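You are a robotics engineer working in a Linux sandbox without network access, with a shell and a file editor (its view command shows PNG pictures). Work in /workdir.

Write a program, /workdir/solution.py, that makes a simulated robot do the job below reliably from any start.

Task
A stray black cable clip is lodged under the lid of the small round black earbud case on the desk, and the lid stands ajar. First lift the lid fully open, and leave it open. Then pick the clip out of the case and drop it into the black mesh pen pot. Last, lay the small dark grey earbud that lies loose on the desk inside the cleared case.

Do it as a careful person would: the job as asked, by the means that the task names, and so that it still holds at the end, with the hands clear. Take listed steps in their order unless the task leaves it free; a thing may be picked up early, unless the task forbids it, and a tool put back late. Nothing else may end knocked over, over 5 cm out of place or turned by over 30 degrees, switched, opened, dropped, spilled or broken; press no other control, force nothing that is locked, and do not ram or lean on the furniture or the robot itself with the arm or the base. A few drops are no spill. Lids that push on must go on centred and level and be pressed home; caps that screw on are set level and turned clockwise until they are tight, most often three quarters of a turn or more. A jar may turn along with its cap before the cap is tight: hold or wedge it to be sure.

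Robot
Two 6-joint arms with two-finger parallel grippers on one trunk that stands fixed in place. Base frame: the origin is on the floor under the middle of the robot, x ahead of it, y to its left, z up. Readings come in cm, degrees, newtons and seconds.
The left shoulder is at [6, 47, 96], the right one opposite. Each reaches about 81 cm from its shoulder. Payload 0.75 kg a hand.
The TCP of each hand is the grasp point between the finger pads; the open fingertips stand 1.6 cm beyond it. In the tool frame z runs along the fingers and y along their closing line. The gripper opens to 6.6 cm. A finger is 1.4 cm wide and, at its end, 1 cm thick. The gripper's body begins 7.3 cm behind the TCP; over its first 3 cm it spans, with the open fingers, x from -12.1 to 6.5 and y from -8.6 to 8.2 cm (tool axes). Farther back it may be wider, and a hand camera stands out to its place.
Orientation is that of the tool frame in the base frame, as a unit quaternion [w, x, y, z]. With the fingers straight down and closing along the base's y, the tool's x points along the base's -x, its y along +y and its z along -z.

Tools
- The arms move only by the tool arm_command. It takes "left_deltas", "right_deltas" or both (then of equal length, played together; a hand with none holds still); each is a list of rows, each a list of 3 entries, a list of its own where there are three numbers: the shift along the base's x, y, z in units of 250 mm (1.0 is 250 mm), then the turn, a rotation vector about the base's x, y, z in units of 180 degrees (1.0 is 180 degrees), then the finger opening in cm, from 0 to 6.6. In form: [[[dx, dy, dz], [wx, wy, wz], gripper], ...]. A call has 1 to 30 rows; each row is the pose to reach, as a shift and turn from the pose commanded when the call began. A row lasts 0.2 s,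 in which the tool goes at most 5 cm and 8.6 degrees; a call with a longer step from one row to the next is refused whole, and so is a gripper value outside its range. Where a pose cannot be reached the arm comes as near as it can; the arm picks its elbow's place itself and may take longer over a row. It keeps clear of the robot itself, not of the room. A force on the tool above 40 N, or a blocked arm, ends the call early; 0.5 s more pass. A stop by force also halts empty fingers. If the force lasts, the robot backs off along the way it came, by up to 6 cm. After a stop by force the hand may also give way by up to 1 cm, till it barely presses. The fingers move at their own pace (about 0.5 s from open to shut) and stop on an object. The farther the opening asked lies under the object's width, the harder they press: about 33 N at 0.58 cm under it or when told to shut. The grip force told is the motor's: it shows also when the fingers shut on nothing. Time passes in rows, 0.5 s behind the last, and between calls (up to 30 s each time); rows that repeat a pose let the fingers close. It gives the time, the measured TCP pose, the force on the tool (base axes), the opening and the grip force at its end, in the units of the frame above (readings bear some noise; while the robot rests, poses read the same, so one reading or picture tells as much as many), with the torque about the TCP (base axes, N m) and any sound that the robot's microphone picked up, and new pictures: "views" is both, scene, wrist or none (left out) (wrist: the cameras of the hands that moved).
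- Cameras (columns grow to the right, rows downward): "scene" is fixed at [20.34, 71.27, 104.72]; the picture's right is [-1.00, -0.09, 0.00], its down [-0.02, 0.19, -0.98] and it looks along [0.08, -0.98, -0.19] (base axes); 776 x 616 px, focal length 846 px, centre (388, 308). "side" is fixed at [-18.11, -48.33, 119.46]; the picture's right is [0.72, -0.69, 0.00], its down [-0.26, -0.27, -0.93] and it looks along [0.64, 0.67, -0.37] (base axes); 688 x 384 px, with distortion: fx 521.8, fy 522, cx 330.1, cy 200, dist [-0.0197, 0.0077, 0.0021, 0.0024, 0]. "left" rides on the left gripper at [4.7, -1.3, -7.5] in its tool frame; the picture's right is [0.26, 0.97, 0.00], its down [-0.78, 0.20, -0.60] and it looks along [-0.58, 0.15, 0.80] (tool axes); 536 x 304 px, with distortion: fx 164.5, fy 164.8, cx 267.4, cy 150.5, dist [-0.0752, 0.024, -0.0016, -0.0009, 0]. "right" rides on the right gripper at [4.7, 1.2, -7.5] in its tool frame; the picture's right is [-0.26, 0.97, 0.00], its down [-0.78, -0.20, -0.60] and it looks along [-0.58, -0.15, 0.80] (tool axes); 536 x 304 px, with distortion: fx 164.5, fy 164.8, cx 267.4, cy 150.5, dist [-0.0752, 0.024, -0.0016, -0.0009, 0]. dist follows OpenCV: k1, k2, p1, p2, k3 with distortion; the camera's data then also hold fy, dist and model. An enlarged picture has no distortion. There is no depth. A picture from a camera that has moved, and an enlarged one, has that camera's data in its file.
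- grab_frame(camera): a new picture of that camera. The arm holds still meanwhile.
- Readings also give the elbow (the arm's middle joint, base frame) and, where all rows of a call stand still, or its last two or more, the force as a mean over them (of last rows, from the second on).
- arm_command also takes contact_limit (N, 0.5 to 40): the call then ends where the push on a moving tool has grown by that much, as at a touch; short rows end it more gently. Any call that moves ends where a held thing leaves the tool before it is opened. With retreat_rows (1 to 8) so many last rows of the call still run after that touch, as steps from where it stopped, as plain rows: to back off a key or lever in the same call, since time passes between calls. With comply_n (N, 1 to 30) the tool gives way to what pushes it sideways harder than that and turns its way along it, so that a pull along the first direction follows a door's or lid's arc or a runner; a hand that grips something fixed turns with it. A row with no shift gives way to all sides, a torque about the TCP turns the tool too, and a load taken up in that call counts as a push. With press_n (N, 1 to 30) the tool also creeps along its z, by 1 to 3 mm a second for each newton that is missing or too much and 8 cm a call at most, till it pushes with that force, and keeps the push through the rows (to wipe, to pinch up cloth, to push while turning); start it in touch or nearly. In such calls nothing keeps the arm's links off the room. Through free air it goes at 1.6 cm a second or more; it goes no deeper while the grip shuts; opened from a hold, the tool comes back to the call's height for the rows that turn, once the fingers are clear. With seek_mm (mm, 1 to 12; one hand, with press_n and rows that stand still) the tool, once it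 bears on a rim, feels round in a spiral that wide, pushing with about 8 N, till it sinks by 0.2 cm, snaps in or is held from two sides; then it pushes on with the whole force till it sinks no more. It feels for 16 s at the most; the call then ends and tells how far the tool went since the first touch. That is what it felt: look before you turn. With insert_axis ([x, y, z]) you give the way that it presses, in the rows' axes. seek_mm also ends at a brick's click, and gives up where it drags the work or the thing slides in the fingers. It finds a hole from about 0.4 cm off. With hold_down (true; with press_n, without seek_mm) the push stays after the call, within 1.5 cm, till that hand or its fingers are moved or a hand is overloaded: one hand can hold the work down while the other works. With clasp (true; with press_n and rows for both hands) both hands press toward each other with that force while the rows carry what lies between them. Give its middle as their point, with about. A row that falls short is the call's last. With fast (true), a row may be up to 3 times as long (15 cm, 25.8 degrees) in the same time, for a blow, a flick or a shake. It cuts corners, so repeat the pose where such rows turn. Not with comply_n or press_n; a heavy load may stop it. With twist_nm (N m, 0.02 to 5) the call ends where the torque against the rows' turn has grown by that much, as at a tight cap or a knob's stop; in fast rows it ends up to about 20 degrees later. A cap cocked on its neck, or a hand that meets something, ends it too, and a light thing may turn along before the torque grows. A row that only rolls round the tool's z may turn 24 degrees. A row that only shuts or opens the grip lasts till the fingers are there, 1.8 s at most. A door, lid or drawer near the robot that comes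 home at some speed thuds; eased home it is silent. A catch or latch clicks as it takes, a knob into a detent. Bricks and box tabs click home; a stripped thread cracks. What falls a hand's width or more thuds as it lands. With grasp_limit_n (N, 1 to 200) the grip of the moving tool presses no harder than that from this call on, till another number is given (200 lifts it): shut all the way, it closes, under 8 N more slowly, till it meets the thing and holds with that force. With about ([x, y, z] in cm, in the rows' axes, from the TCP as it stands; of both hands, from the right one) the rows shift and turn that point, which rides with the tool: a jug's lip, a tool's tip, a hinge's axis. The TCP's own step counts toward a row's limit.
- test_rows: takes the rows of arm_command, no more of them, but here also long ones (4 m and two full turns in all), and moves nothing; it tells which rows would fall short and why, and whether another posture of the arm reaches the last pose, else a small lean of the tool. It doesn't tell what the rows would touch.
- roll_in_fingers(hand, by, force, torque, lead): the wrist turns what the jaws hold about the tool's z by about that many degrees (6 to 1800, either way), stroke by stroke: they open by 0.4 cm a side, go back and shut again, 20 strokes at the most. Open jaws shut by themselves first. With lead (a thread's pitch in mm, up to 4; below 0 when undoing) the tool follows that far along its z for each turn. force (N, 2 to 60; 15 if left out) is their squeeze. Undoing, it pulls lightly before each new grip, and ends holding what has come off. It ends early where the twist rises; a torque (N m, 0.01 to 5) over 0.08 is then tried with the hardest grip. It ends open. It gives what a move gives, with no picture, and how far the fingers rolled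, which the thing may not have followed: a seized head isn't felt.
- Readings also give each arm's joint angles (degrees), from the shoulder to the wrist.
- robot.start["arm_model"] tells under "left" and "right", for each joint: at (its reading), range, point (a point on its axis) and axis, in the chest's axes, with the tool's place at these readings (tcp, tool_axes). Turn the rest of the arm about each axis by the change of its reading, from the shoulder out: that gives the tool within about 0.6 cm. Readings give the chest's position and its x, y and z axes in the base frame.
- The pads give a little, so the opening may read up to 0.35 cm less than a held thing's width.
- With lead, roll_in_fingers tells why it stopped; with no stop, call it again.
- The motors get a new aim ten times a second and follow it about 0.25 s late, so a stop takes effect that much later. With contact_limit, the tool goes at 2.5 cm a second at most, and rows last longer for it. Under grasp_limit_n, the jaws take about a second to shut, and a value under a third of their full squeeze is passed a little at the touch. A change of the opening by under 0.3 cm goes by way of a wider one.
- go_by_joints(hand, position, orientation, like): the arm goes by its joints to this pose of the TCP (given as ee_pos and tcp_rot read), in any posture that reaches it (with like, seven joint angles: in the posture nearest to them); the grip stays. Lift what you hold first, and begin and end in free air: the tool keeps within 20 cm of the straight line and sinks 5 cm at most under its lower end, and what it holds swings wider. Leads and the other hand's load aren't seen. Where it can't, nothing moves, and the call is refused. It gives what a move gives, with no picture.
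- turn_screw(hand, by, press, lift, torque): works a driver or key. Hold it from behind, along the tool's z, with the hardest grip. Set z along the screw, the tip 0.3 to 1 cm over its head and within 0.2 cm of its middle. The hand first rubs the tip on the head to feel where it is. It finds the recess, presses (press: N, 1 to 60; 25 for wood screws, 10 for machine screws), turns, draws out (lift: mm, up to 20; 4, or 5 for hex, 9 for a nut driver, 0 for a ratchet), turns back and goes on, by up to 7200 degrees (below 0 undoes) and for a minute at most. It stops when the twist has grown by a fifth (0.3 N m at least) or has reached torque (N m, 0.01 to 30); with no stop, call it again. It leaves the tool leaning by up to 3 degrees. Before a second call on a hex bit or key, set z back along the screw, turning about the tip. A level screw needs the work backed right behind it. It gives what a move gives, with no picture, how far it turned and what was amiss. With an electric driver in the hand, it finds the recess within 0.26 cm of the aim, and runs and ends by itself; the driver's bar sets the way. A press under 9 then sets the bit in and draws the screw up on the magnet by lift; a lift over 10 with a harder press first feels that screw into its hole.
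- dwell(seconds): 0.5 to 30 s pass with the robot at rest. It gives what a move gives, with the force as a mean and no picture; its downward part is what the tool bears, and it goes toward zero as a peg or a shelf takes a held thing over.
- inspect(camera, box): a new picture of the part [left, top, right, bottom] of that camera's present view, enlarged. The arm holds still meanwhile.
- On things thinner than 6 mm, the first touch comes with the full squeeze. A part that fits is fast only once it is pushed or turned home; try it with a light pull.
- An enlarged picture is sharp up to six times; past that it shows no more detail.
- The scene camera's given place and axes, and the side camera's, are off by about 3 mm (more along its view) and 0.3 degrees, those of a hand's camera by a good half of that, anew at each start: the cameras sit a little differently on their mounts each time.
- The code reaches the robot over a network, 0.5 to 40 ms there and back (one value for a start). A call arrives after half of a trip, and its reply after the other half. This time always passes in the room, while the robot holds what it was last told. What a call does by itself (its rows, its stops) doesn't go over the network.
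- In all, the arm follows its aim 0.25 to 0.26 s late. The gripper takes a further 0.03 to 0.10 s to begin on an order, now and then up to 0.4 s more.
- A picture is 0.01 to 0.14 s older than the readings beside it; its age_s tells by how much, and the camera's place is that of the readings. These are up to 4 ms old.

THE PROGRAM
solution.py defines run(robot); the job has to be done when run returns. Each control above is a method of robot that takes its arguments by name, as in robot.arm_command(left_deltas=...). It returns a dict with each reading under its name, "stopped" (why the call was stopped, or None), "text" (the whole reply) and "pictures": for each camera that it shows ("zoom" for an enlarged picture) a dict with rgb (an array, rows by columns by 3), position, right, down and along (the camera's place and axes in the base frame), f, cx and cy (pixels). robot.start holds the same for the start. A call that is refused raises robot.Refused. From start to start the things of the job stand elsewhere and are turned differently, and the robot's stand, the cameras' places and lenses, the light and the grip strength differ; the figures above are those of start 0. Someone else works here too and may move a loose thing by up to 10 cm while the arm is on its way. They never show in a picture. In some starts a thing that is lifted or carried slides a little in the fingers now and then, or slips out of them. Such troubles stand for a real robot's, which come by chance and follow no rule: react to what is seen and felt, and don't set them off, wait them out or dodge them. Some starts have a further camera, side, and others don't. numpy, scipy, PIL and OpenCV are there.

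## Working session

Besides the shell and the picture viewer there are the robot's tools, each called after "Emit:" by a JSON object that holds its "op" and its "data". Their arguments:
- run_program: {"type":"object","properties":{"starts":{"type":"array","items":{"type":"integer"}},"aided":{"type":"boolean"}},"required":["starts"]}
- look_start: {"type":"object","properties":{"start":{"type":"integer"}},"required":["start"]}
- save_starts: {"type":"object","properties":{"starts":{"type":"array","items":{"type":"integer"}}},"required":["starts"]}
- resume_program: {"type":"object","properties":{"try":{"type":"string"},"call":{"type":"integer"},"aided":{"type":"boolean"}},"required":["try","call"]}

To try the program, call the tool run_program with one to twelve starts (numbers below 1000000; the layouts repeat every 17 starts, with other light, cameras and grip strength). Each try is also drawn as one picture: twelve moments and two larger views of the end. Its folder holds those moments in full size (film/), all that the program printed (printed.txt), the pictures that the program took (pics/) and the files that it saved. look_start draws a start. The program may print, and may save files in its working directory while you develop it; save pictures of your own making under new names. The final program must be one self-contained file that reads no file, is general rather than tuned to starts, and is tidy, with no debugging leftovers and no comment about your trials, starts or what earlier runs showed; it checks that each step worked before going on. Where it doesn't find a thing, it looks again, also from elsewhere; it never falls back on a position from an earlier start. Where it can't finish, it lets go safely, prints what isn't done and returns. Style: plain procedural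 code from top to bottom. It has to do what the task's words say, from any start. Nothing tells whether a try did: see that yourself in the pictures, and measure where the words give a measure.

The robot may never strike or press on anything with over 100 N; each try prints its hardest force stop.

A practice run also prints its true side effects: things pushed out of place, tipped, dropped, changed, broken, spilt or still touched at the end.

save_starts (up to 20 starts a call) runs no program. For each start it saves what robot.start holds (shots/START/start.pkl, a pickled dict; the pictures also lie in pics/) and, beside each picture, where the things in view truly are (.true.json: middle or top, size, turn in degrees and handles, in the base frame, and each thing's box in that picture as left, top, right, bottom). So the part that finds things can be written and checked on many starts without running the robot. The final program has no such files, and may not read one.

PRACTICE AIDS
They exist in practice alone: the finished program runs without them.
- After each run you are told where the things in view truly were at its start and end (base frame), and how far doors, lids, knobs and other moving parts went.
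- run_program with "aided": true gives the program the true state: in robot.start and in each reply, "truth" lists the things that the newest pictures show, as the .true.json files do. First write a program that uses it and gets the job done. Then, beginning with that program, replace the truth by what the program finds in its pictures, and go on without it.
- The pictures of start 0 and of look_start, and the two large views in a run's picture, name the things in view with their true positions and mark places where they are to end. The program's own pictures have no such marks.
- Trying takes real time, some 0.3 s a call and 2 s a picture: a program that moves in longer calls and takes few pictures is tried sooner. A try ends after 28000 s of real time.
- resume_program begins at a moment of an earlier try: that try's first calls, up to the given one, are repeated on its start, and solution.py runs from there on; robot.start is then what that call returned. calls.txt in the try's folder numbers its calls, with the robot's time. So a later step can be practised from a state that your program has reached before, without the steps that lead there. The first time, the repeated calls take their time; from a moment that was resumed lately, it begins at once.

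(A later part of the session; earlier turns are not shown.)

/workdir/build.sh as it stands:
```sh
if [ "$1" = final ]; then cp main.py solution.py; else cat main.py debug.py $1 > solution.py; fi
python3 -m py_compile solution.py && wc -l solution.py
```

Emit:
{"op": "run_program", "data": {"starts": [307,308,309,311,313,315,318,319,321]}}

```text
start 307: the program ran to its end; ended at 221 s after 163 calls; force stops 0; side effects: none; picture: runs/020_start307/film.png
truly, at the start (base frame, cm): earbud case lid middle [37.8, 15.0, 78.8], turned to 24.8 degrees (shut 0.0, open 100.0); cable clip middle [37.1, 15.0, 76.4], turned -90.0 degrees; pen pot middle [30.4, -2.6, 80.2], turned 157.0 degrees; left earbud middle [35.2, 6.1, 75.6], turned 97.0 degrees; earbud case well top [37.1, 15.0, 76.1], turned -100.0 degrees; bench side speaker power button middle [57.2, -22.1, 96.8], slid to -0.0 (shut 0.0, open 0.2); earbud case middle [37.1, 15.0, 75.9], turned -90.0 degrees; bench side speaker level knob middle [51.1, -36.2, 97.0], turned to 135.0 degrees (shut 0.0, open 270.0); monitor power button middle [70.9, -3.6, 94.7], slid to -0.0 (shut 0.0, open 0.2); monitor brighter button middle [70.8, -1.2, 94.7], slid to -0.0 (shut 0.0, open 0.2); tube cap middle [67.2, -17.9, 91.6], turned -76.0 degrees; monitor dimmer button middle [70.7, 1.0, 94.7], slid to -0.0 (shut 0.0, open 0.2); laptop second ctrl key middle [47.8, 51.9, 76.6], slid to -0.0 (shut 0.0, open 0.1); laptop fn key middle [45.6, 54.4, 76.6], slid to -0.0 (shut 0.0, open 0.1); monitor screen middle [72.8, 18.6, 108.2], turned to -0.0 degrees (shut 0.0, open 16.0); laptop second shift key middle [48.7, 53.7, 76.6], slid to -0.0 (shut 0.0, open 0.1)
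truly, at the end (base frame, cm): earbud case lid middle [43.6, 14.8, 79.8], turned to 99.6 degrees (shut 0.0, open 100.0); cable clip middle [30.7, -2.6, 76.0], turned 150.0 degrees; pen pot middle [30.4, -2.6, 80.2], turned 157.0 degrees; left earbud middle [39.1, 14.4, 76.4], turned -60.0 degrees; earbud case well top [38.9, 14.5, 76.1], turned -96.0 degrees; earbud case middle [38.9, 14.5, 75.9], turned -86.0 degrees; bench side speaker level knob middle [51.1, -36.2, 97.0], turned to 135.0 degrees (shut 0.0, open 270.0); usb adapter middle [68.7, 15.4, 91.8], turned -98.0 degrees; sticky note pad middle [59.6, 26.8, 75.7], turned -87.0 degrees; volume knob middle [64.6, 12.8, 77.8], turned to 0.0 degrees (shut 0.0, open 270.0); jack adapter middle [68.8, 22.7, 91.9], turned -40.0 degrees; mic gain knob middle [64.5, 5.8, 78.0], turned to 0.0 degrees (shut 0.0, open 270.0); phantom power button middle [65.0, 7.7, 77.6], slid to -0.0 (shut 0.0, open 0.2); clear pen middle [57.7, 34.8, 76.3], turned -68.0 degrees; line gain knob middle [64.4, 1.3, 78.0], turned to 0.0 degrees (shut 0.0, open 270.0); monitor dimmer button middle [70.7, 1.0, 94.7], slid to -0.0 (shut 0.0, open 0.2)
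truly, parts that move: earbud case lid turns from 0 (shut) to 100 (open) degrees: 24.8 at the start, 24.8 to 100 on the way, 99.6 at the end; bench side speaker power button slides from 0 (shut) to 2 (open) mm: -0 at the start, -0 to -0 on the way, -0 at the end; bench side speaker level knob turns from 0 (shut) to 270 (open) degrees: 135 at the start, 135 to 135 on the way, 135 at the end; monitor power button slides from 0 (shut) to 2 (open) mm: -0 at the start, -0 to -0 on the way, -0 at the end; monitor brighter button slides from 0 (shut) to 2 (open) mm: -0 at the start, -0 to -0 on the way, -0 at the end; monitor dimmer button slides from 0 (shut) to 2 (open) mm: -0 at the start, -0 to -0 on the way, -0 at the end; laptop second ctrl key slides from 0 (shut) to 1 (open) mm: -0 at the start, -0 to -0 on the way, -0 at the end; laptop fn key slides from 0 (shut) to 1 (open) mm: -0 at the start, -0 to -0 on the way, -0 at the end

start 308: the program ran to its end; ended at 209 s after 162 calls; force stops 0; side effects: none; picture: runs/020_start308/film.png
truly, at the start (base frame, cm): earbud case lid middle [40.7, 4.5, 78.8], turned to 24.8 degrees (shut 0.0, open 100.0); cable clip middle [40.0, 4.5, 76.4], turned -90.0 degrees; pen pot middle [41.0, -12.1, 80.2], turned -163.0 degrees; left earbud middle [50.8, 5.4, 75.6], turned 160.0 degrees; earbud case well top [40.0, 4.5, 76.1], turned -100.0 degrees; bench side speaker power button middle [57.2, -27.1, 96.8], slid to -0.0 (shut 0.0, open 0.2); bench side speaker level knob middle [51.1, -41.2, 97.0], turned to 135.0 degrees (shut 0.0, open 270.0); earbud case middle [40.0, 4.5, 75.9], turned -90.0 degrees; tube cap middle [67.2, -22.9, 91.6], turned -76.0 degrees; grey laptop lid middle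 [40.8, -40.0, 77.0], turned to -0.0 degrees (shut 0.0, open 105.0); grey laptop middle [40.8, -40.1, 75.9], turned -147.0 degrees; monitor power button middle [70.9, -8.6, 94.7], slid to -0.0 (shut 0.0, open 0.2); monitor brighter button middle [70.8, -6.2, 94.7], slid to -0.0 (shut 0.0, open 0.2); monitor screen middle [72.8, 13.6, 108.2], turned to -0.0 degrees (shut 0.0, open 16.0); monitor dimmer button middle [70.7, -4.0, 94.7], slid to -0.0 (shut 0.0, open 0.2); jack adapter middle [68.8, 17.7, 91.9], turned -40.0 degrees
truly, at the end (base frame, cm): earbud case lid middle [44.7, 4.4, 79.8], turned to 100.0 degrees (shut 0.0, open 100.0); cable clip middle [41.7, -13.7, 76.0], turned 123.0 degrees; pen pot middle [41.0, -12.1, 80.2], turned -162.0 degrees; left earbud middle [39.8, 4.4, 76.4], turned -164.0 degrees; earbud case well top [39.9, 4.4, 76.1], turned -100.0 degrees; earbud case middle [39.9, 4.4, 75.9], turned -90.0 degrees; bench side speaker level knob middle [51.1, -41.2, 97.0], turned to 135.0 degrees (shut 0.0, open 270.0); usb adapter middle [68.7, 10.4, 91.8], turned -98.0 degrees; volume knob middle [64.6, 7.8, 77.8], turned to 0.0 degrees (shut 0.0, open 270.0); mic gain knob middle [64.5, 0.8, 78.0], turned to 0.0 degrees (shut 0.0, open 270.0); phantom power button middle [65.0, 2.7, 77.6], slid to -0.0 (shut 0.0, open 0.2); line gain knob middle [64.4, -3.7, 78.0], turned to 0.0 degrees (shut 0.0, open 270.0); sticky note pad middle [59.6, 21.8, 75.7], turned -87.0 degrees; jack adapter middle [68.8, 17.7, 91.9], turned -40.0 degrees; clear pen button middle [60.6, 22.6, 76.8], slid to -0.0 (shut 0.0, open 0.4); monitor dimmer button middle [70.7, -4.0, 94.7], slid to -0.0 (shut 0.0, open 0.2)
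truly, parts that move: earbud case lid turns from 0 (shut) to 100 (open) degrees: 24.8 at the start, 24.8 to 100 on the way, 100 at the end; bench side speaker power button slides from 0 (shut) to 2 (open) mm: -0 at the start, -0 to -0 on the way, -0 at the end; bench side speaker level knob turns from 0 (shut) to 270 (open) degrees: 135 at the start, 135 to 135 on the way, 135 at the end; grey laptop lid turns from 0 (shut) to 105 (open) degrees: -0 at the start, -0 to -0 on the way, -0 at the end; monitor power button slides from 0 (shut) to 2 (open) mm: -0 at the start, -0 to -0 on the way, -0 at the end; monitor brighter button slides from 0 (shut) to 2 (open) mm: -0 at the start, -0 to -0 on the way, -0 at the end; monitor screen turns from 0 (shut) to 16 (open) degrees: -0 at the start, -0 to -0 on the way, -0 at the end; monitor dimmer button slides from 0 (shut) to 2 (open) mm: -0 at the start, -0 to -0 on the way, -0 at the end

start 309: the program ran to its end; ended at 225 s after 156 calls; force stops 0; side effects: none; picture: runs/020_start309/film.png
truly, at the start (base frame, cm): earbud case lid middle [45.7, 9.9, 78.8], turned to 24.8 degrees (shut 0.0, open 100.0); cable clip middle [45.0, 9.9, 76.4], turned -90.0 degrees; pen pot middle [37.6, -8.9, 80.2], turned -74.0 degrees; left earbud middle [56.7, 9.7, 75.6], turned -93.0 degrees; earbud case well top [45.0, 9.9, 76.1], turned -100.0 degrees; earbud case middle [45.0, 9.9, 75.9], turned -90.0 degrees; usb adapter middle [73.7, -4.6, 91.8], turned -98.0 degrees; jack adapter middle [73.8, 2.7, 91.9], turned -40.0 degrees; sticky note pad middle [64.6, 6.8, 75.7], turned -87.0 degrees; laptop second alt key middle [48.7, 36.5, 76.6], slid to -0.0 (shut 0.0, open 0.1); laptop fn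 key middle [50.6, 34.4, 76.6], slid to -0.0 (shut 0.0, open 0.1); clear pen button middle [65.6, 7.6, 76.8], slid to -0.0 (shut 0.0, open 0.4); volume knob middle [69.6, -7.3, 77.8], turned to 0.0 degrees (shut 0.0, open 270.0); laptop second ctrl key middle [52.8, 31.9, 76.6], slid to -0.0 (shut 0.0, open 0.1); monitor screen middle [77.8, -1.4, 108.2], turned to -0.0 degrees (shut 0.0, open 16.0); laptop space key middle [44.0, 41.8, 76.6], slid to -0.0 (shut 0.0, open 0.1)
truly, at the end (base frame, cm): earbud case lid middle [50.9, 9.7, 79.8], turned to 100.0 degrees (shut 0.0, open 100.0); cable clip middle [39.1, -10.3, 76.0], turned 135.0 degrees; pen pot middle [37.6, -8.9, 80.2], turned -74.0 degrees; left earbud middle [46.0, 9.8, 76.4], turned -59.0 degrees; earbud case well top [46.1, 9.7, 76.1], turned -100.0 degrees; earbud case middle [46.1, 9.7, 75.9], turned -90.0 degrees; clear pen middle [62.7, 14.8, 76.3], turned -68.0 degrees; clear pen button middle [65.6, 7.6, 76.8], slid to -0.0 (shut 0.0, open 0.4); sticky note pad middle [64.6, 6.8, 75.7], turned -87.0 degrees; laptop second ctrl key middle [52.8, 31.9, 76.6], slid to -0.0 (shut 0.0, open 0.1); red video plug middle [59.6, 27.2, 76.0], turned 42.0 degrees; laptop fn key middle [50.6, 34.4, 76.6], slid to -0.0 (shut 0.0, open 0.1); laptop second shift key middle [53.7, 33.7, 76.6], slid to -0.0 (shut 0.0, open 0.1); jack adapter middle [73.8, 2.7, 91.9], turned -40.0 degrees; laptop second alt key middle [48.7, 36.5, 76.6], slid to -0.0 (shut 0.0, open 0.1); laptop enter key middle [55.4, 34.6, 76.6], slid to -0.0 (shut 0.0, open 0.1)
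truly, parts that move: earbud case lid turns from 0 (shut) to 100 (open) degrees: 24.8 at the start, 24.8 to 100 on the way, 100 at the end; laptop second alt key slides from 0 (shut) to 1 (open) mm: -0 at the start, -0 to -0 on the way, -0 at the end; laptop fn key slides from 0 (shut) to 1 (open) mm: -0 at the start, -0 to -0 on the way, -0 at the end; clear pen button slides from 0 (shut) to 4 (open) mm: -0 at the start, -0 to -0 on the way, -0 at the end; volume knob turns from 0 (shut) to 270 (open) degrees: 0 at the start, 0 to 0 on the way, 0 at the end; laptop second ctrl key slides from 0 (shut) to 1 (open) mm: -0 at the start, -0 to -0 on the way, -0 at the end; monitor screen turns from 0 (shut) to 16 (open) degrees: -0 at the start, -0 to -0 on the way, -0 at the end; laptop space key slides from 0 (shut) to 1 (open) mm: -0 at the start, -0 to -0 on the way, -0 at the end

start 311: the program ran to its end; ended at 214 s after 154 calls; force stops 0; side effects: none; picture: runs/020_start311/film.png
truly, at the start (base frame, cm): earbud case lid middle [45.7, 20.3, 78.8], turned to 24.8 degrees (shut 0.0, open 100.0); cable clip middle [45.0, 20.3, 76.4], turned -90.0 degrees; pen pot middle [41.7, -11.3, 80.2], turned 36.0 degrees; left earbud middle [42.1, 5.1, 75.6], turned -49.0 degrees; earbud case well top [45.0, 20.3, 76.1], turned -100.0 degrees; earbud case middle [45.0, 20.3, 75.9], turned -90.0 degrees; bench side speaker power button middle [62.2, -27.1, 96.8], slid to -0.0 (shut 0.0, open 0.2); laptop second ctrl key middle [52.8, 46.9, 76.6], slid to -0.0 (shut 0.0, open 0.1); jack adapter middle [73.9, 17.7, 91.9], turned -40.0 degrees; laptop fn key middle [50.6, 49.4, 76.6], slid to -0.0 (shut 0.0, open 0.1)
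truly, at the end (base frame, cm): earbud case lid middle [50.6, 20.1, 79.8], turned to 100.0 degrees (shut 0.0, open 100.0); cable clip middle [40.5, -12.6, 76.0], turned -21.0 degrees; pen pot middle [41.7, -11.3, 80.2], turned 36.0 degrees; left earbud middle [45.6, 20.0, 76.4], turned -91.0 degrees; earbud case well top [45.8, 20.0, 76.1], turned -98.0 degrees; earbud case middle [45.8, 20.0, 75.9], turned -88.0 degrees; clear pen middle [62.7, 29.8, 76.3], turned -68.0 degrees; sticky note pad middle [64.6, 21.8, 75.7], turned -87.0 degrees; jack adapter middle [73.9, 17.7, 91.9], turned -40.0 degrees; usb adapter middle [73.7, 10.4, 91.8], turned -98.0 degrees; red video plug middle [59.6, 42.2, 76.0], turned 42.0 degrees; laptop second ctrl key middle [52.8, 46.9, 76.6], slid to -0.0 (shut 0.0, open 0.1); volume knob middle [69.6, 7.7, 77.8], turned to 0.0 degrees (shut 0.0, open 270.0); laptop fn key middle [50.6, 49.4, 76.6], slid to -0.0 (shut 0.0, open 0.1); bench side speaker level knob middle [56.1, -41.2, 97.0], turned to 135.0 degrees (shut 0.0, open 270.0); laptop second shift key middle [53.7, 48.7, 76.6], slid to -0.0 (shut 0.0, open 0.1)
truly, parts that move: earbud case lid turns from 0 (shut) to 100 (open) degrees: 24.8 at the start, 24.8 to 100 on the way, 100 at the end; bench side speaker power button slides from 0 (shut) to 2 (open) mm: -0 at the start, -0 to -0 on the way, -0 at the end; laptop second ctrl key slides from 0 (shut) to 1 (open) mm: -0 at the start, -0 to -0 on the way, -0 at the end; laptop fn key slides from 0 (shut) to 1 (open) mm: -0 at the start, -0 to -0 on the way, -0 at the end; bench side speaker level knob turns from 0 (shut) to 270 (open) degrees: 135 at the start, 135 to 135 on the way, 135 at the end; grey laptop lid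 turns from 0 (shut) to 105 (open) degrees: -0 at the start, -0 to -0 on the way, -0 at the end; line gain knob turns from 0 (shut) to 270 (open) degrees: 0 at the start, 0 to 0 on the way, 0 at the end; mic gain knob turns from 0 (shut) to 270 (open) degrees: 0 at the start, 0 to 0 on the way, 0 at the end

start 313: the program ran to its end; ended at 234 s after 192 calls; force stops 0; side effects: none; picture: runs/020_start313/film.png
truly, at the start (base frame, cm): earbud case lid middle [45.7, 17.2, 78.8], turned to 24.8 degrees (shut 0.0, open 100.0); cable clip middle [45.0, 17.2, 76.4], turned -90.0 degrees; pen pot middle [45.9, 7.6, 80.2], turned 3.0 degrees; left earbud middle [55.2, 9.9, 75.6], turned 133.0 degrees; earbud case well top [45.0, 17.2, 76.1], turned -100.0 degrees; earbud case middle [45.0, 17.2, 75.9], turned -90.0 degrees; laptop second ctrl key middle [52.8, 41.9, 76.6], slid to -0.0 (shut 0.0, open 0.1); laptop fn key middle [50.6, 44.4, 76.6], slid to -0.0 (shut 0.0, open 0.1); laptop second alt key middle [48.7, 46.5, 76.6], slid to -0.0 (shut 0.0, open 0.1); laptop second shift key middle [53.7, 43.7, 76.6], slid to -0.0 (shut 0.0, open 0.1); laptop slash key middle [51.4, 46.3, 76.6], slid to -0.0 (shut 0.0, open 0.1); laptop full stop key middle [50.1, 47.7, 76.6], slid to -0.0 (shut 0.0, open 0.1); red video plug middle [59.6, 37.2, 76.0], turned 42.0 degrees; laptop enter key middle [55.4, 44.6, 76.6], slid to -0.0 (shut 0.0, open 0.1); laptop comma key middle [48.9, 49.1, 76.6], slid to -0.0 (shut 0.0, open 0.1); laptop quote key middle [53.4, 46.9, 76.6], slid to -0.0 (shut 0.0, open 0.1)
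truly, at the end (base frame, cm): earbud case lid middle [50.4, 17.0, 79.8], turned to 100.0 degrees (shut 0.0, open 100.0); cable clip middle [37.8, 8.6, 76.0], turned 150.0 degrees; pen pot middle [37.7, 8.8, 80.2], turned 1.0 degrees; left earbud middle [45.6, 18.2, 76.4], turned 178.0 degrees; earbud case well top [45.7, 17.9, 76.1], turned -111.0 degrees; earbud case middle [45.7, 17.9, 75.9], turned -101.0 degrees; clear pen middle [62.7, 24.8, 76.3], turned -68.0 degrees; sticky note pad middle [64.6, 16.8, 75.7], turned -87.0 degrees; red video plug middle [59.6, 37.2, 76.0], turned 42.0 degrees; laptop second ctrl key middle [52.8, 41.9, 76.6], slid to -0.0 (shut 0.0, open 0.1); jack adapter middle [73.8, 12.7, 91.9], turned -40.0 degrees; laptop fn key middle [50.6, 44.4, 76.6], slid to -0.0 (shut 0.0, open 0.1); laptop second shift key middle [53.7, 43.7, 76.6], slid to -0.0 (shut 0.0, open 0.1); usb adapter middle [73.7, 5.4, 91.8], turned -98.0 degrees; laptop second alt key middle [48.7, 46.5, 76.6], slid to -0.0 (shut 0.0, open 0.1); laptop enter key middle [55.4, 44.6, 76.6], slid to -0.0 (shut 0.0, open 0.1)
truly, parts that move: earbud case lid turns from 0 (shut) to 100 (open) degrees: 24.8 at the start, 24.8 to 100 on the way, 100 at the end; laptop second ctrl key slides from 0 (shut) to 1 (open) mm: -0 at the start, -0 to -0 on the way, -0 at the end; laptop fn key slides from 0 (shut) to 1 (open) mm: -0 at the start, -0 to -0 on the way, -0 at the end; laptop second alt key slides from 0 (shut) to 1 (open) mm: -0 at the start, -0 to -0 on the way, -0 at the end; laptop second shift key slides from 0 (shut) to 1 (open) mm: -0 at the start, -0 to -0 on the way, -0 at the end; laptop slash key slides from 0 (shut) to 1 (open) mm: -0 at the start,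 -0 to -0 on the way, -0 at the end; laptop full stop key slides from 0 (shut) to 1 (open) mm: -0 at the start, -0 to -0 on the way, -0 at the end; laptop enter key slides from 0 (shut) to 1 (open) mm: -0 at the start, -0 to -0 on the way, -0 at the end

start 315: the program ran to its end; ended at 214 s after 154 calls; force stops 0; side effects: none; picture: runs/020_start315/film.png
truly, at the start (base frame, cm): earbud case lid middle [40.7, 22.9, 78.8], turned to 24.8 degrees (shut 0.0, open 100.0); cable clip middle [40.0, 22.9, 76.4], turned -90.0 degrees; pen pot middle [39.7, -7.2, 80.2], turned 77.0 degrees; left earbud middle [50.2, 6.2, 75.6], turned 162.0 degrees; earbud case well top [40.0, 22.9, 76.1], turned -100.0 degrees; bench side speaker power button middle [57.2, -22.1, 96.8], slid to -0.0 (shut 0.0, open 0.2); laptop second ctrl key middle [47.8, 51.9, 76.6], slid to -0.0 (shut 0.0, open 0.1); earbud case middle [40.0, 22.9, 75.9], turned -90.0 degrees; laptop fn key middle [45.6, 54.4, 76.6], slid to -0.0 (shut 0.0, open 0.1); laptop second shift key middle [48.7, 53.7, 76.6], slid to -0.0 (shut 0.0, open 0.1); laptop second alt key middle [43.7, 56.5, 76.6], slid to -0.0 (shut 0.0, open 0.1); laptop slash key middle [46.4, 56.3, 76.6], slid to -0.0 (shut 0.0, open 0.1); red video plug middle [54.6, 47.2, 76.0], turned 42.0 degrees; laptop enter key middle [50.4, 54.6, 76.6], slid to -0.0 (shut 0.0, open 0.1); laptop full stop key middle [45.1, 57.7, 76.6], slid to -0.0 (shut 0.0, open 0.1); clear pen middle [57.7, 34.8, 76.3], turned -68.0 degrees
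truly, at the end (base frame, cm): earbud case lid middle [45.6, 22.7, 79.8], turned to 100.0 degrees (shut 0.0, open 100.0); cable clip middle [41.2, -8.0, 76.0], turned -30.0 degrees; pen pot middle [39.7, -7.2, 80.2], turned 77.0 degrees; left earbud middle [40.4, 22.7, 76.4], turned -180.0 degrees; earbud case well top [40.8, 22.7, 76.1], turned -100.0 degrees; earbud case middle [40.8, 22.7, 75.9], turned -90.0 degrees; sticky note pad middle [59.6, 26.8, 75.7], turned -87.0 degrees; clear pen middle [57.7, 34.8, 76.3], turned -68.0 degrees; jack adapter middle [68.9, 22.7, 91.9], turned -40.0 degrees; bench side speaker level knob middle [51.1, -36.2, 97.0], turned to 135.0 degrees (shut 0.0, open 270.0); usb adapter middle [68.7, 15.4, 91.8], turned -98.0 degrees; volume knob middle [64.6, 12.7, 77.8], turned to 0.0 degrees (shut 0.0, open 270.0); red video plug middle [54.6, 47.2, 76.0], turned 42.0 degrees; laptop second ctrl key middle [47.8, 51.9, 76.6], slid to -0.0 (shut 0.0, open 0.1); phantom power button middle [65.0, 7.7, 77.6], slid to -0.0 (shut 0.0, open 0.2); mic gain knob middle [64.5, 5.7, 78.0], turned to 0.0 degrees (shut 0.0, open 270.0)
truly, parts that move: earbud case lid turns from 0 (shut) to 100 (open) degrees: 24.8 at the start, 24.8 to 100 on the way, 100 at the end; bench side speaker power button slides from 0 (shut) to 2 (open) mm: -0 at the start, -0 to -0 on the way, -0 at the end; laptop second ctrl key slides from 0 (shut) to 1 (open) mm: -0 at the start, -0 to -0 on the way, -0 at the end; laptop fn key slides from 0 (shut) to 1 (open) mm: -0 at the start, -0 to -0 on the way, -0 at the end; laptop second shift key slides from 0 (shut) to 1 (open) mm: -0 at the start, -0 to -0 on the way, -0 at the end; laptop second alt key slides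 from 0 (shut) to 1 (open) mm: -0 at the start, -0 to -0 on the way, -0 at the end; laptop slash key slides from 0 (shut) to 1 (open) mm: -0 at the start, -0 to -0 on the way, -0 at the end; laptop enter key slides from 0 (shut) to 1 (open) mm: -0 at the start, -0 to -0 on the way, -0 at the end

start 318: the program ran to its end; ended at 209 s after 168 calls; force stops 0; side effects: none; picture: runs/020_start318/film.png
truly, at the start (base frame, cm): earbud case lid middle [45.7, 18.0, 78.8], turned to 24.8 degrees (shut 0.0, open 100.0); cable clip middle [45.0, 18.0, 76.4], turned -90.0 degrees; pen pot middle [39.6, -0.2, 80.2], turned -37.0 degrees; left earbud middle [47.2, 9.9, 75.6], turned 128.0 degrees; earbud case well top [45.0, 18.0, 76.1], turned -100.0 degrees; earbud case middle [45.0, 18.0, 75.9], turned -90.0 degrees; bench side speaker power button middle [62.2, -27.1, 96.8], slid to -0.0 (shut 0.0, open 0.2)
truly, at the end (base frame, cm): earbud case lid middle [51.0, 17.5, 79.8], turned to 100.0 degrees (shut 0.0, open 100.0); cable clip middle [39.6, -0.3, 76.0], turned 151.0 degrees; pen pot middle [39.6, -0.2, 80.2], turned -37.0 degrees; left earbud middle [46.2, 17.7, 76.4], turned 91.0 degrees; earbud case well top [46.2, 17.4, 76.1], turned -99.0 degrees; earbud case middle [46.2, 17.4, 75.9], turned -89.0 degrees; sticky note pad middle [64.6, 21.8, 75.7], turned -87.0 degrees; clear pen middle [62.7, 29.8, 76.3], turned -68.0 degrees; jack adapter middle [73.8, 17.7, 91.9], turned -40.0 degrees; usb adapter middle [73.7, 10.4, 91.8], turned -98.0 degrees; volume knob middle [69.6, 7.8, 77.8], turned to 0.0 degrees (shut 0.0, open 270.0); red video plug middle [59.6, 42.2, 76.0], turned 42.0 degrees; bench side speaker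 level knob middle [56.1, -41.2, 97.0], turned to 135.0 degrees (shut 0.0, open 270.0); phantom power button middle [70.0, 2.7, 77.6], slid to -0.0 (shut 0.0, open 0.2); laptop second ctrl key middle [52.8, 46.9, 76.6], slid to -0.0 (shut 0.0, open 0.1); mic gain knob middle [69.5, 0.8, 78.0], turned to 0.0 degrees (shut 0.0, open 270.0)
truly, parts that move: earbud case lid turns from 0 (shut) to 100 (open) degrees: 24.8 at the start, 24.8 to 100 on the way, 100 at the end; bench side speaker power button slides from 0 (shut) to 2 (open) mm: -0 at the start, -0 to -0 on the way, -0 at the end; bench side speaker level knob turns from 0 (shut) to 270 (open) degrees: 135 at the start, 135 to 135 on the way, 135 at the end; grey laptop lid turns from 0 (shut) to 105 (open) degrees: -0 at the start, -0 to -0 on the way, -0 at the end; volume knob turns from 0 (shut) to 270 (open) degrees: 0 at the start, 0 to 0 on the way, 0 at the end; mic gain knob turns from 0 (shut) to 270 (open) degrees: 0 at the start, 0 to 0 on the way, 0 at the end; laptop second ctrl key slides from 0 (shut) to 1 (open) mm: -0 at the start, -0 to -0 on the way, -0 at the end; laptop fn key slides from 0 (shut) to 1 (open) mm: -0 at the start, -0 to -0 on the way, -0 at the end

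start 319: the program ran to its end; ended at 206 s after 155 calls; force stops 0; side effects: none; picture: runs/020_start319/film.png
truly, at the start (base frame, cm): earbud case lid middle [40.7, 16.6, 78.8], turned to 24.8 degrees (shut 0.0, open 100.0); cable clip middle [40.0, 16.6, 76.4], turned -90.0 degrees; pen pot middle [45.9, -2.4, 80.2], turned 38.0 degrees; left earbud middle [33.6, 15.3, 75.6], turned 136.0 degrees; earbud case well top [40.0, 16.6, 76.1], turned -100.0 degrees; earbud case middle [40.0, 16.6, 75.9], turned -90.0 degrees; bench side speaker power button middle [57.2, -27.1, 96.8], slid to -0.0 (shut 0.0, open 0.2); monitor dimmer button middle [70.7, -4.1, 94.7], slid to -0.0 (shut 0.0, open 0.2); usb adapter middle [68.7, 10.4, 91.8], turned -98.0 degrees; monitor brighter button middle [70.8, -6.3, 94.7], slid to -0.0 (shut 0.0, open 0.2); monitor power button middle [70.8, -8.7, 94.7], slid to -0.0 (shut 0.0, open 0.2); line gain knob middle [64.4, -3.8, 78.0], turned to 0.0 degrees (shut 0.0, open 270.0); mic gain knob middle [64.5, 0.7, 78.0], turned to 0.0 degrees (shut 0.0, open 270.0); volume knob middle [64.6, 7.7, 77.8], turned to 0.0 degrees (shut 0.0, open 270.0)
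truly, at the end (base frame, cm): earbud case lid middle [45.4, 16.4, 79.8], turned to 100.0 degrees (shut 0.0, open 100.0); cable clip middle [46.6, -3.6, 76.0], turned 34.0 degrees; pen pot middle [45.9, -2.4, 80.2], turned 38.0 degrees; left earbud middle [40.6, 16.5, 76.4], turned 90.0 degrees; earbud case well top [40.6, 16.5, 76.1], turned -101.0 degrees; earbud case middle [40.6, 16.5, 75.9], turned -91.0 degrees; sticky note pad middle [59.6, 21.8, 75.7], turned -87.0 degrees; clear pen middle [57.7, 29.8, 76.3], turned -68.0 degrees; bench side speaker level knob middle [51.1, -41.2, 97.0], turned to 135.0 degrees (shut 0.0, open 270.0); jack adapter middle [68.9, 17.7, 91.9], turned -40.0 degrees; usb adapter middle [68.7, 10.4, 91.8], turned -98.0 degrees; volume knob middle [64.6, 7.7, 77.8], turned to 0.0 degrees (shut 0.0, open 270.0); mic gain knob middle [64.5, 0.7, 78.0], turned to 0.0 degrees (shut 0.0, open 270.0); red video plug middle [54.6, 42.2, 76.0], turned 42.0 degrees; laptop second ctrl key middle [47.8, 46.9, 76.6], slid to -0.0 (shut 0.0, open 0.1); grey laptop lid middle [40.7, -40.0, 77.0], turned to -0.0 degrees (shut 0.0, open 105.0)
truly, parts that move: earbud case lid turns from 0 (shut) to 100 (open) degrees: 24.8 at the start, 24.8 to 100 on the way, 100 at the end; bench side speaker power button slides from 0 (shut) to 2 (open) mm: -0 at the start, -0 to -0 on the way, -0 at the end; monitor dimmer button slides from 0 (shut) to 2 (open) mm: -0 at the start, -0 to -0 on the way, -0 at the end; monitor brighter button slides from 0 (shut) to 2 (open) mm: -0 at the start, -0 to -0 on the way, -0 at the end; monitor power button slides from 0 (shut) to 2 (open) mm: -0 at the start, -0 to -0 on the way, -0 at the end; line gain knob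 turns from 0 (shut) to 270 (open) degrees: 0 at the start, 0 to 0 on the way, 0 at the end; mic gain knob turns from 0 (shut) to 270 (open) degrees: 0 at the start, 0 to 0 on the way, 0 at the end; volume knob turns from 0 (shut) to 270 (open) degrees: 0 at the start, 0 to 0 on the way, 0 at the end

start 321: the program ran to its end; ended at 225 s after 157 calls; force stops 0; side effects: none; picture: runs/020_start321/film.png
truly, at the start (base frame, cm): earbud case lid middle [40.7, 20.4, 78.8], turned to 24.8 degrees (shut 0.0, open 100.0); cable clip middle [40.0, 20.4, 76.4], turned -90.0 degrees; pen pot middle [41.4, -5.1, 80.2], turned -78.0 degrees; left earbud middle [50.2, 3.6, 75.6], turned 0.0 degrees; earbud case well top [40.0, 20.4, 76.1], turned -100.0 degrees; earbud case middle [40.0, 20.4, 75.9], turned -90.0 degrees; jack adapter middle [68.9, 22.7, 91.9], turned -40.0 degrees; bench side speaker power button middle [57.2, -22.1, 96.8], slid to -0.0 (shut 0.0, open 0.2); clear pen middle [57.7, 34.8, 76.3], turned -68.0 degrees; monitor screen middle [72.8, 18.6, 108.2], turned to -0.0 degrees (shut 0.0, open 16.0); laptop second ctrl key middle [47.8, 51.9, 76.6], slid to -0.0 (shut 0.0, open 0.1); red video plug middle [54.6, 47.2, 76.0], turned 42.0 degrees; laptop fn key middle [45.6, 54.4, 76.6], slid to -0.0 (shut 0.0, open 0.1); usb adapter middle [68.7, 15.4, 91.8], turned -98.0 degrees; clear pen button middle [60.6, 27.6, 76.8], slid to -0.0 (shut 0.0, open 0.4); laptop second shift key middle [48.7, 53.7, 76.6], slid to -0.0 (shut 0.0, open 0.1)
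truly, at the end (base frame, cm): earbud case lid middle [46.2, 20.0, 79.8], turned to 100.0 degrees (shut 0.0, open 100.0); cable clip middle [43.5, -5.6, 76.0], turned -112.0 degrees; pen pot middle [41.4, -5.1, 80.2], turned -78.0 degrees; left earbud middle [41.2, 20.2, 76.4], turned 163.0 degrees; earbud case well top [41.4, 20.3, 76.1], turned -102.0 degrees; earbud case middle [41.4, 20.3, 75.9], turned -92.0 degrees; sticky note pad middle [59.6, 26.8, 75.7], turned -87.0 degrees; clear pen button middle [60.6, 27.6, 76.8], slid to -0.0 (shut 0.0, open 0.4); clear pen middle [57.7, 34.8, 76.3], turned -68.0 degrees; jack adapter middle [68.9, 22.7, 91.9], turned -40.0 degrees; bench side speaker level knob middle [51.1, -36.2, 97.0], turned to 135.0 degrees (shut 0.0, open 270.0); usb adapter middle [68.7, 15.4, 91.8], turned -98.0 degrees; volume knob middle [64.6, 12.7, 77.8], turned to 0.0 degrees (shut 0.0, open 270.0); phantom power button middle [65.0, 7.7, 77.6], slid to -0.0 (shut 0.0, open 0.2); mic gain knob middle [64.5, 5.7, 78.0], turned to 0.0 degrees (shut 0.0, open 270.0); line gain knob middle [64.4, 1.2, 78.0], turned to 0.0 degrees (shut 0.0, open 270.0)
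truly, parts that move: earbud case lid turns from 0 (shut) to 100 (open) degrees: 24.8 at the start, 24.8 to 100 on the way, 100 at the end; bench side speaker power button slides from 0 (shut) to 2 (open) mm: -0 at the start, -0 to -0 on the way, -0 at the end; monitor screen turns from 0 (shut) to 16 (open) degrees: -0 at the start, -0 to -0 on the way, -0 at the end; laptop second ctrl key slides from 0 (shut) to 1 (open) mm: -0 at the start, -0 to -0 on the way, -0 at the end; laptop fn key slides from 0 (shut) to 1 (open) mm: -0 at the start, -0 to -0 on the way, -0 at the end; clear pen button slides from 0 (shut) to 4 (open) mm: -0 at the start, -0 to -0 on the way, -0 at the end; laptop second shift key slides from 0 (shut) to 1 (open) mm: -0 at the start, -0 to -0 on the way, -0 at the end; bench side speaker level knob turns from 0 (shut) to 270 (open) degrees: 135 at the start, 135 to 135 on the way, 135 at the end
```

```bash
cd /workdir; sh build.sh final; python3 brief.py 020 | sed 's/ s-!/ s!/g; s/ s-//g' | cut -c1-800; cat runs/020_*/printed.txt
```

```text
1094 solution.py
## 020_start307 <<59 desk front 25.25>> c1.0 c1.0 |59 push_lid c5.8 |77 locate clip |84 pick clip c2.2 g1.04 |101 drop_in_pot c1.4 |117 seen_in_pot |125 pick bud c1.0 g1.53 |139 lay c1.1 |154 locate bud [221.0s, real time 551 cpu 38] minq {'case': 0.85, 'pot': 0.48, 'earbud': 1.0} F21
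## 020_start308 <<14 pot_stayed True [0.0, 0.22, 0.39]>> <<20 pot_stayed True [0.22, 0.19, 0.35]>> <<60 desk front 25.0>> c5.9 c2.2 |60 push_lid c0.6 |78 locate clip |85 pick clip c2.3 g1.02 |101 drop_in_pot c5.1 |116 seen_in_pot |125 pick bud c4.2 g1.51 <140 miss [-0.25, 0.39, -1.08]> |140 lay c1.4 |153 locate bud [208.9s, real time 511 cpu 36] minq {'case': 0.85, 'pot': 0.56, 'earbud': 1.0} F27
## 020_start309 <<51 desk front 29.75>> c5.9 c2.1 |51 push_lid c0.0 |70 locate clip |77 pick clip c2.1 g0.99 |94 drop_in_pot c3.1 |109 seen_in_pot |117 pick bud c4.9 g1.57 |134 lay c1.2 |147 locate bud [225.1s, real time 494 cpu 35] minq {'case': 0.87, 'pot': 0.63, 'earbud': 0.71} F27
## 020_start311 <<50 desk front 29.25>> c1.1 c1.1 |50 push_lid c0.0 |69 locate clip |76 pick clip c1.7 g1.02 |93 drop_in_pot c4.8 |109 seen_in_pot |118 pick bud c1.2 g1.5 |133 lay c0.2 |146 locate bud [214.2s, real time 503 cpu 32] minq {'case': 0.85, 'pot': 0.66, 'earbud': 1.0} F24
## 020_start313 |81 find pot <<84 pot_stayed False [0.95, 1.0, 0.44]>> <<84 travel False to [37.11 17.15 85.26] miss [-0.02  0.11 -0.09] rot 0.4 F [7.5, -13.5, -6.7] open 6.58 stretch 34>> <<89 desk front 30.25>> c3.8 c2.3 |89 push_lid c6.2 |110 locate clip |117 pick clip c2.1 g0.99 |134 drop_in_pot c0.2 |150 seen_in_pot |157 pick bud c3.9 g1.94 |171 lay c1.1 |184 locate bud [233.6s, real time 581 cpu 45] minq {'case': 0.85, 'pot': 0.78, 'earbud': 0.7} F28
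## 020_start315 <<53 desk front 25.0>> c1.9 c1.9 |53 push_lid c0.6 |72 locate clip |79 pick clip c1.6 g1.03 |95 drop_in_pot c2.8 |110 seen_in_pot |118 pick bud c1.9 g1.91 |133 lay c0.5 |146 locate bud [213.5s, real time 502 cpu 31] minq {'case': 0.82, 'pot': 0.77, 'earbud': 1.0} F27
## 020_start318 <<60 desk front 29.25>> c1.1 c1.1 |60 push_lid c0.0 |80 locate clip |87 pick clip c1.6 g1.01 |104 drop_in_pot c1.7 |120 seen_in_pot |128 pick bud c1.2 g1.51 |142 lay c0.3 |147 lay c0.2 |160 locate bud [209.1s, real time 526 cpu 38] minq {'case': 0.85, 'pot': 0.62, 'earbud': 1.0} F27
## 020_start319 <<52 desk front 25.0>> c0.6 c1.0 |52 push_lid c0.6 |71 locate clip |78 pick clip c2.1 g1.0 |95 drop_in_pot c2.8 |111 seen_in_pot |119 pick bud c0.9 g1.55 |134 lay c0.1 |147 locate bud [206.0s, real time 494 cpu 34] minq {'case': 0.82, 'pot': 0.5, 'earbud': 1.0} F22
## 020_start321 <<52 desk front 25.25>> c2.7 c2.7 |52 push_lid c0.6 |71 locate clip |78 pick clip c2.2 g1.01 |95 drop_in_pot c2.8 |111 seen_in_pot |119 pick bud c2.7 g1.56 <133 miss [-0.58, 0.29, -1.2]> |133 lay c1.4 |148 locate bud [225.2s, real time 545 cpu 33] minq {'case': 0.85, 'pot': 0.6, 'earbud': 1.0} F25
```

```bash
cd /workdir && diff main.py solution.py && echo same && wc -l solution.py && python3 -c "import ast;ast.parse(open('solution.py').read())" && grep -n "open(\|pickle\|truth\|imwrite\|\.save(" solution.py
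```

```text
same
1094 solution.py
```

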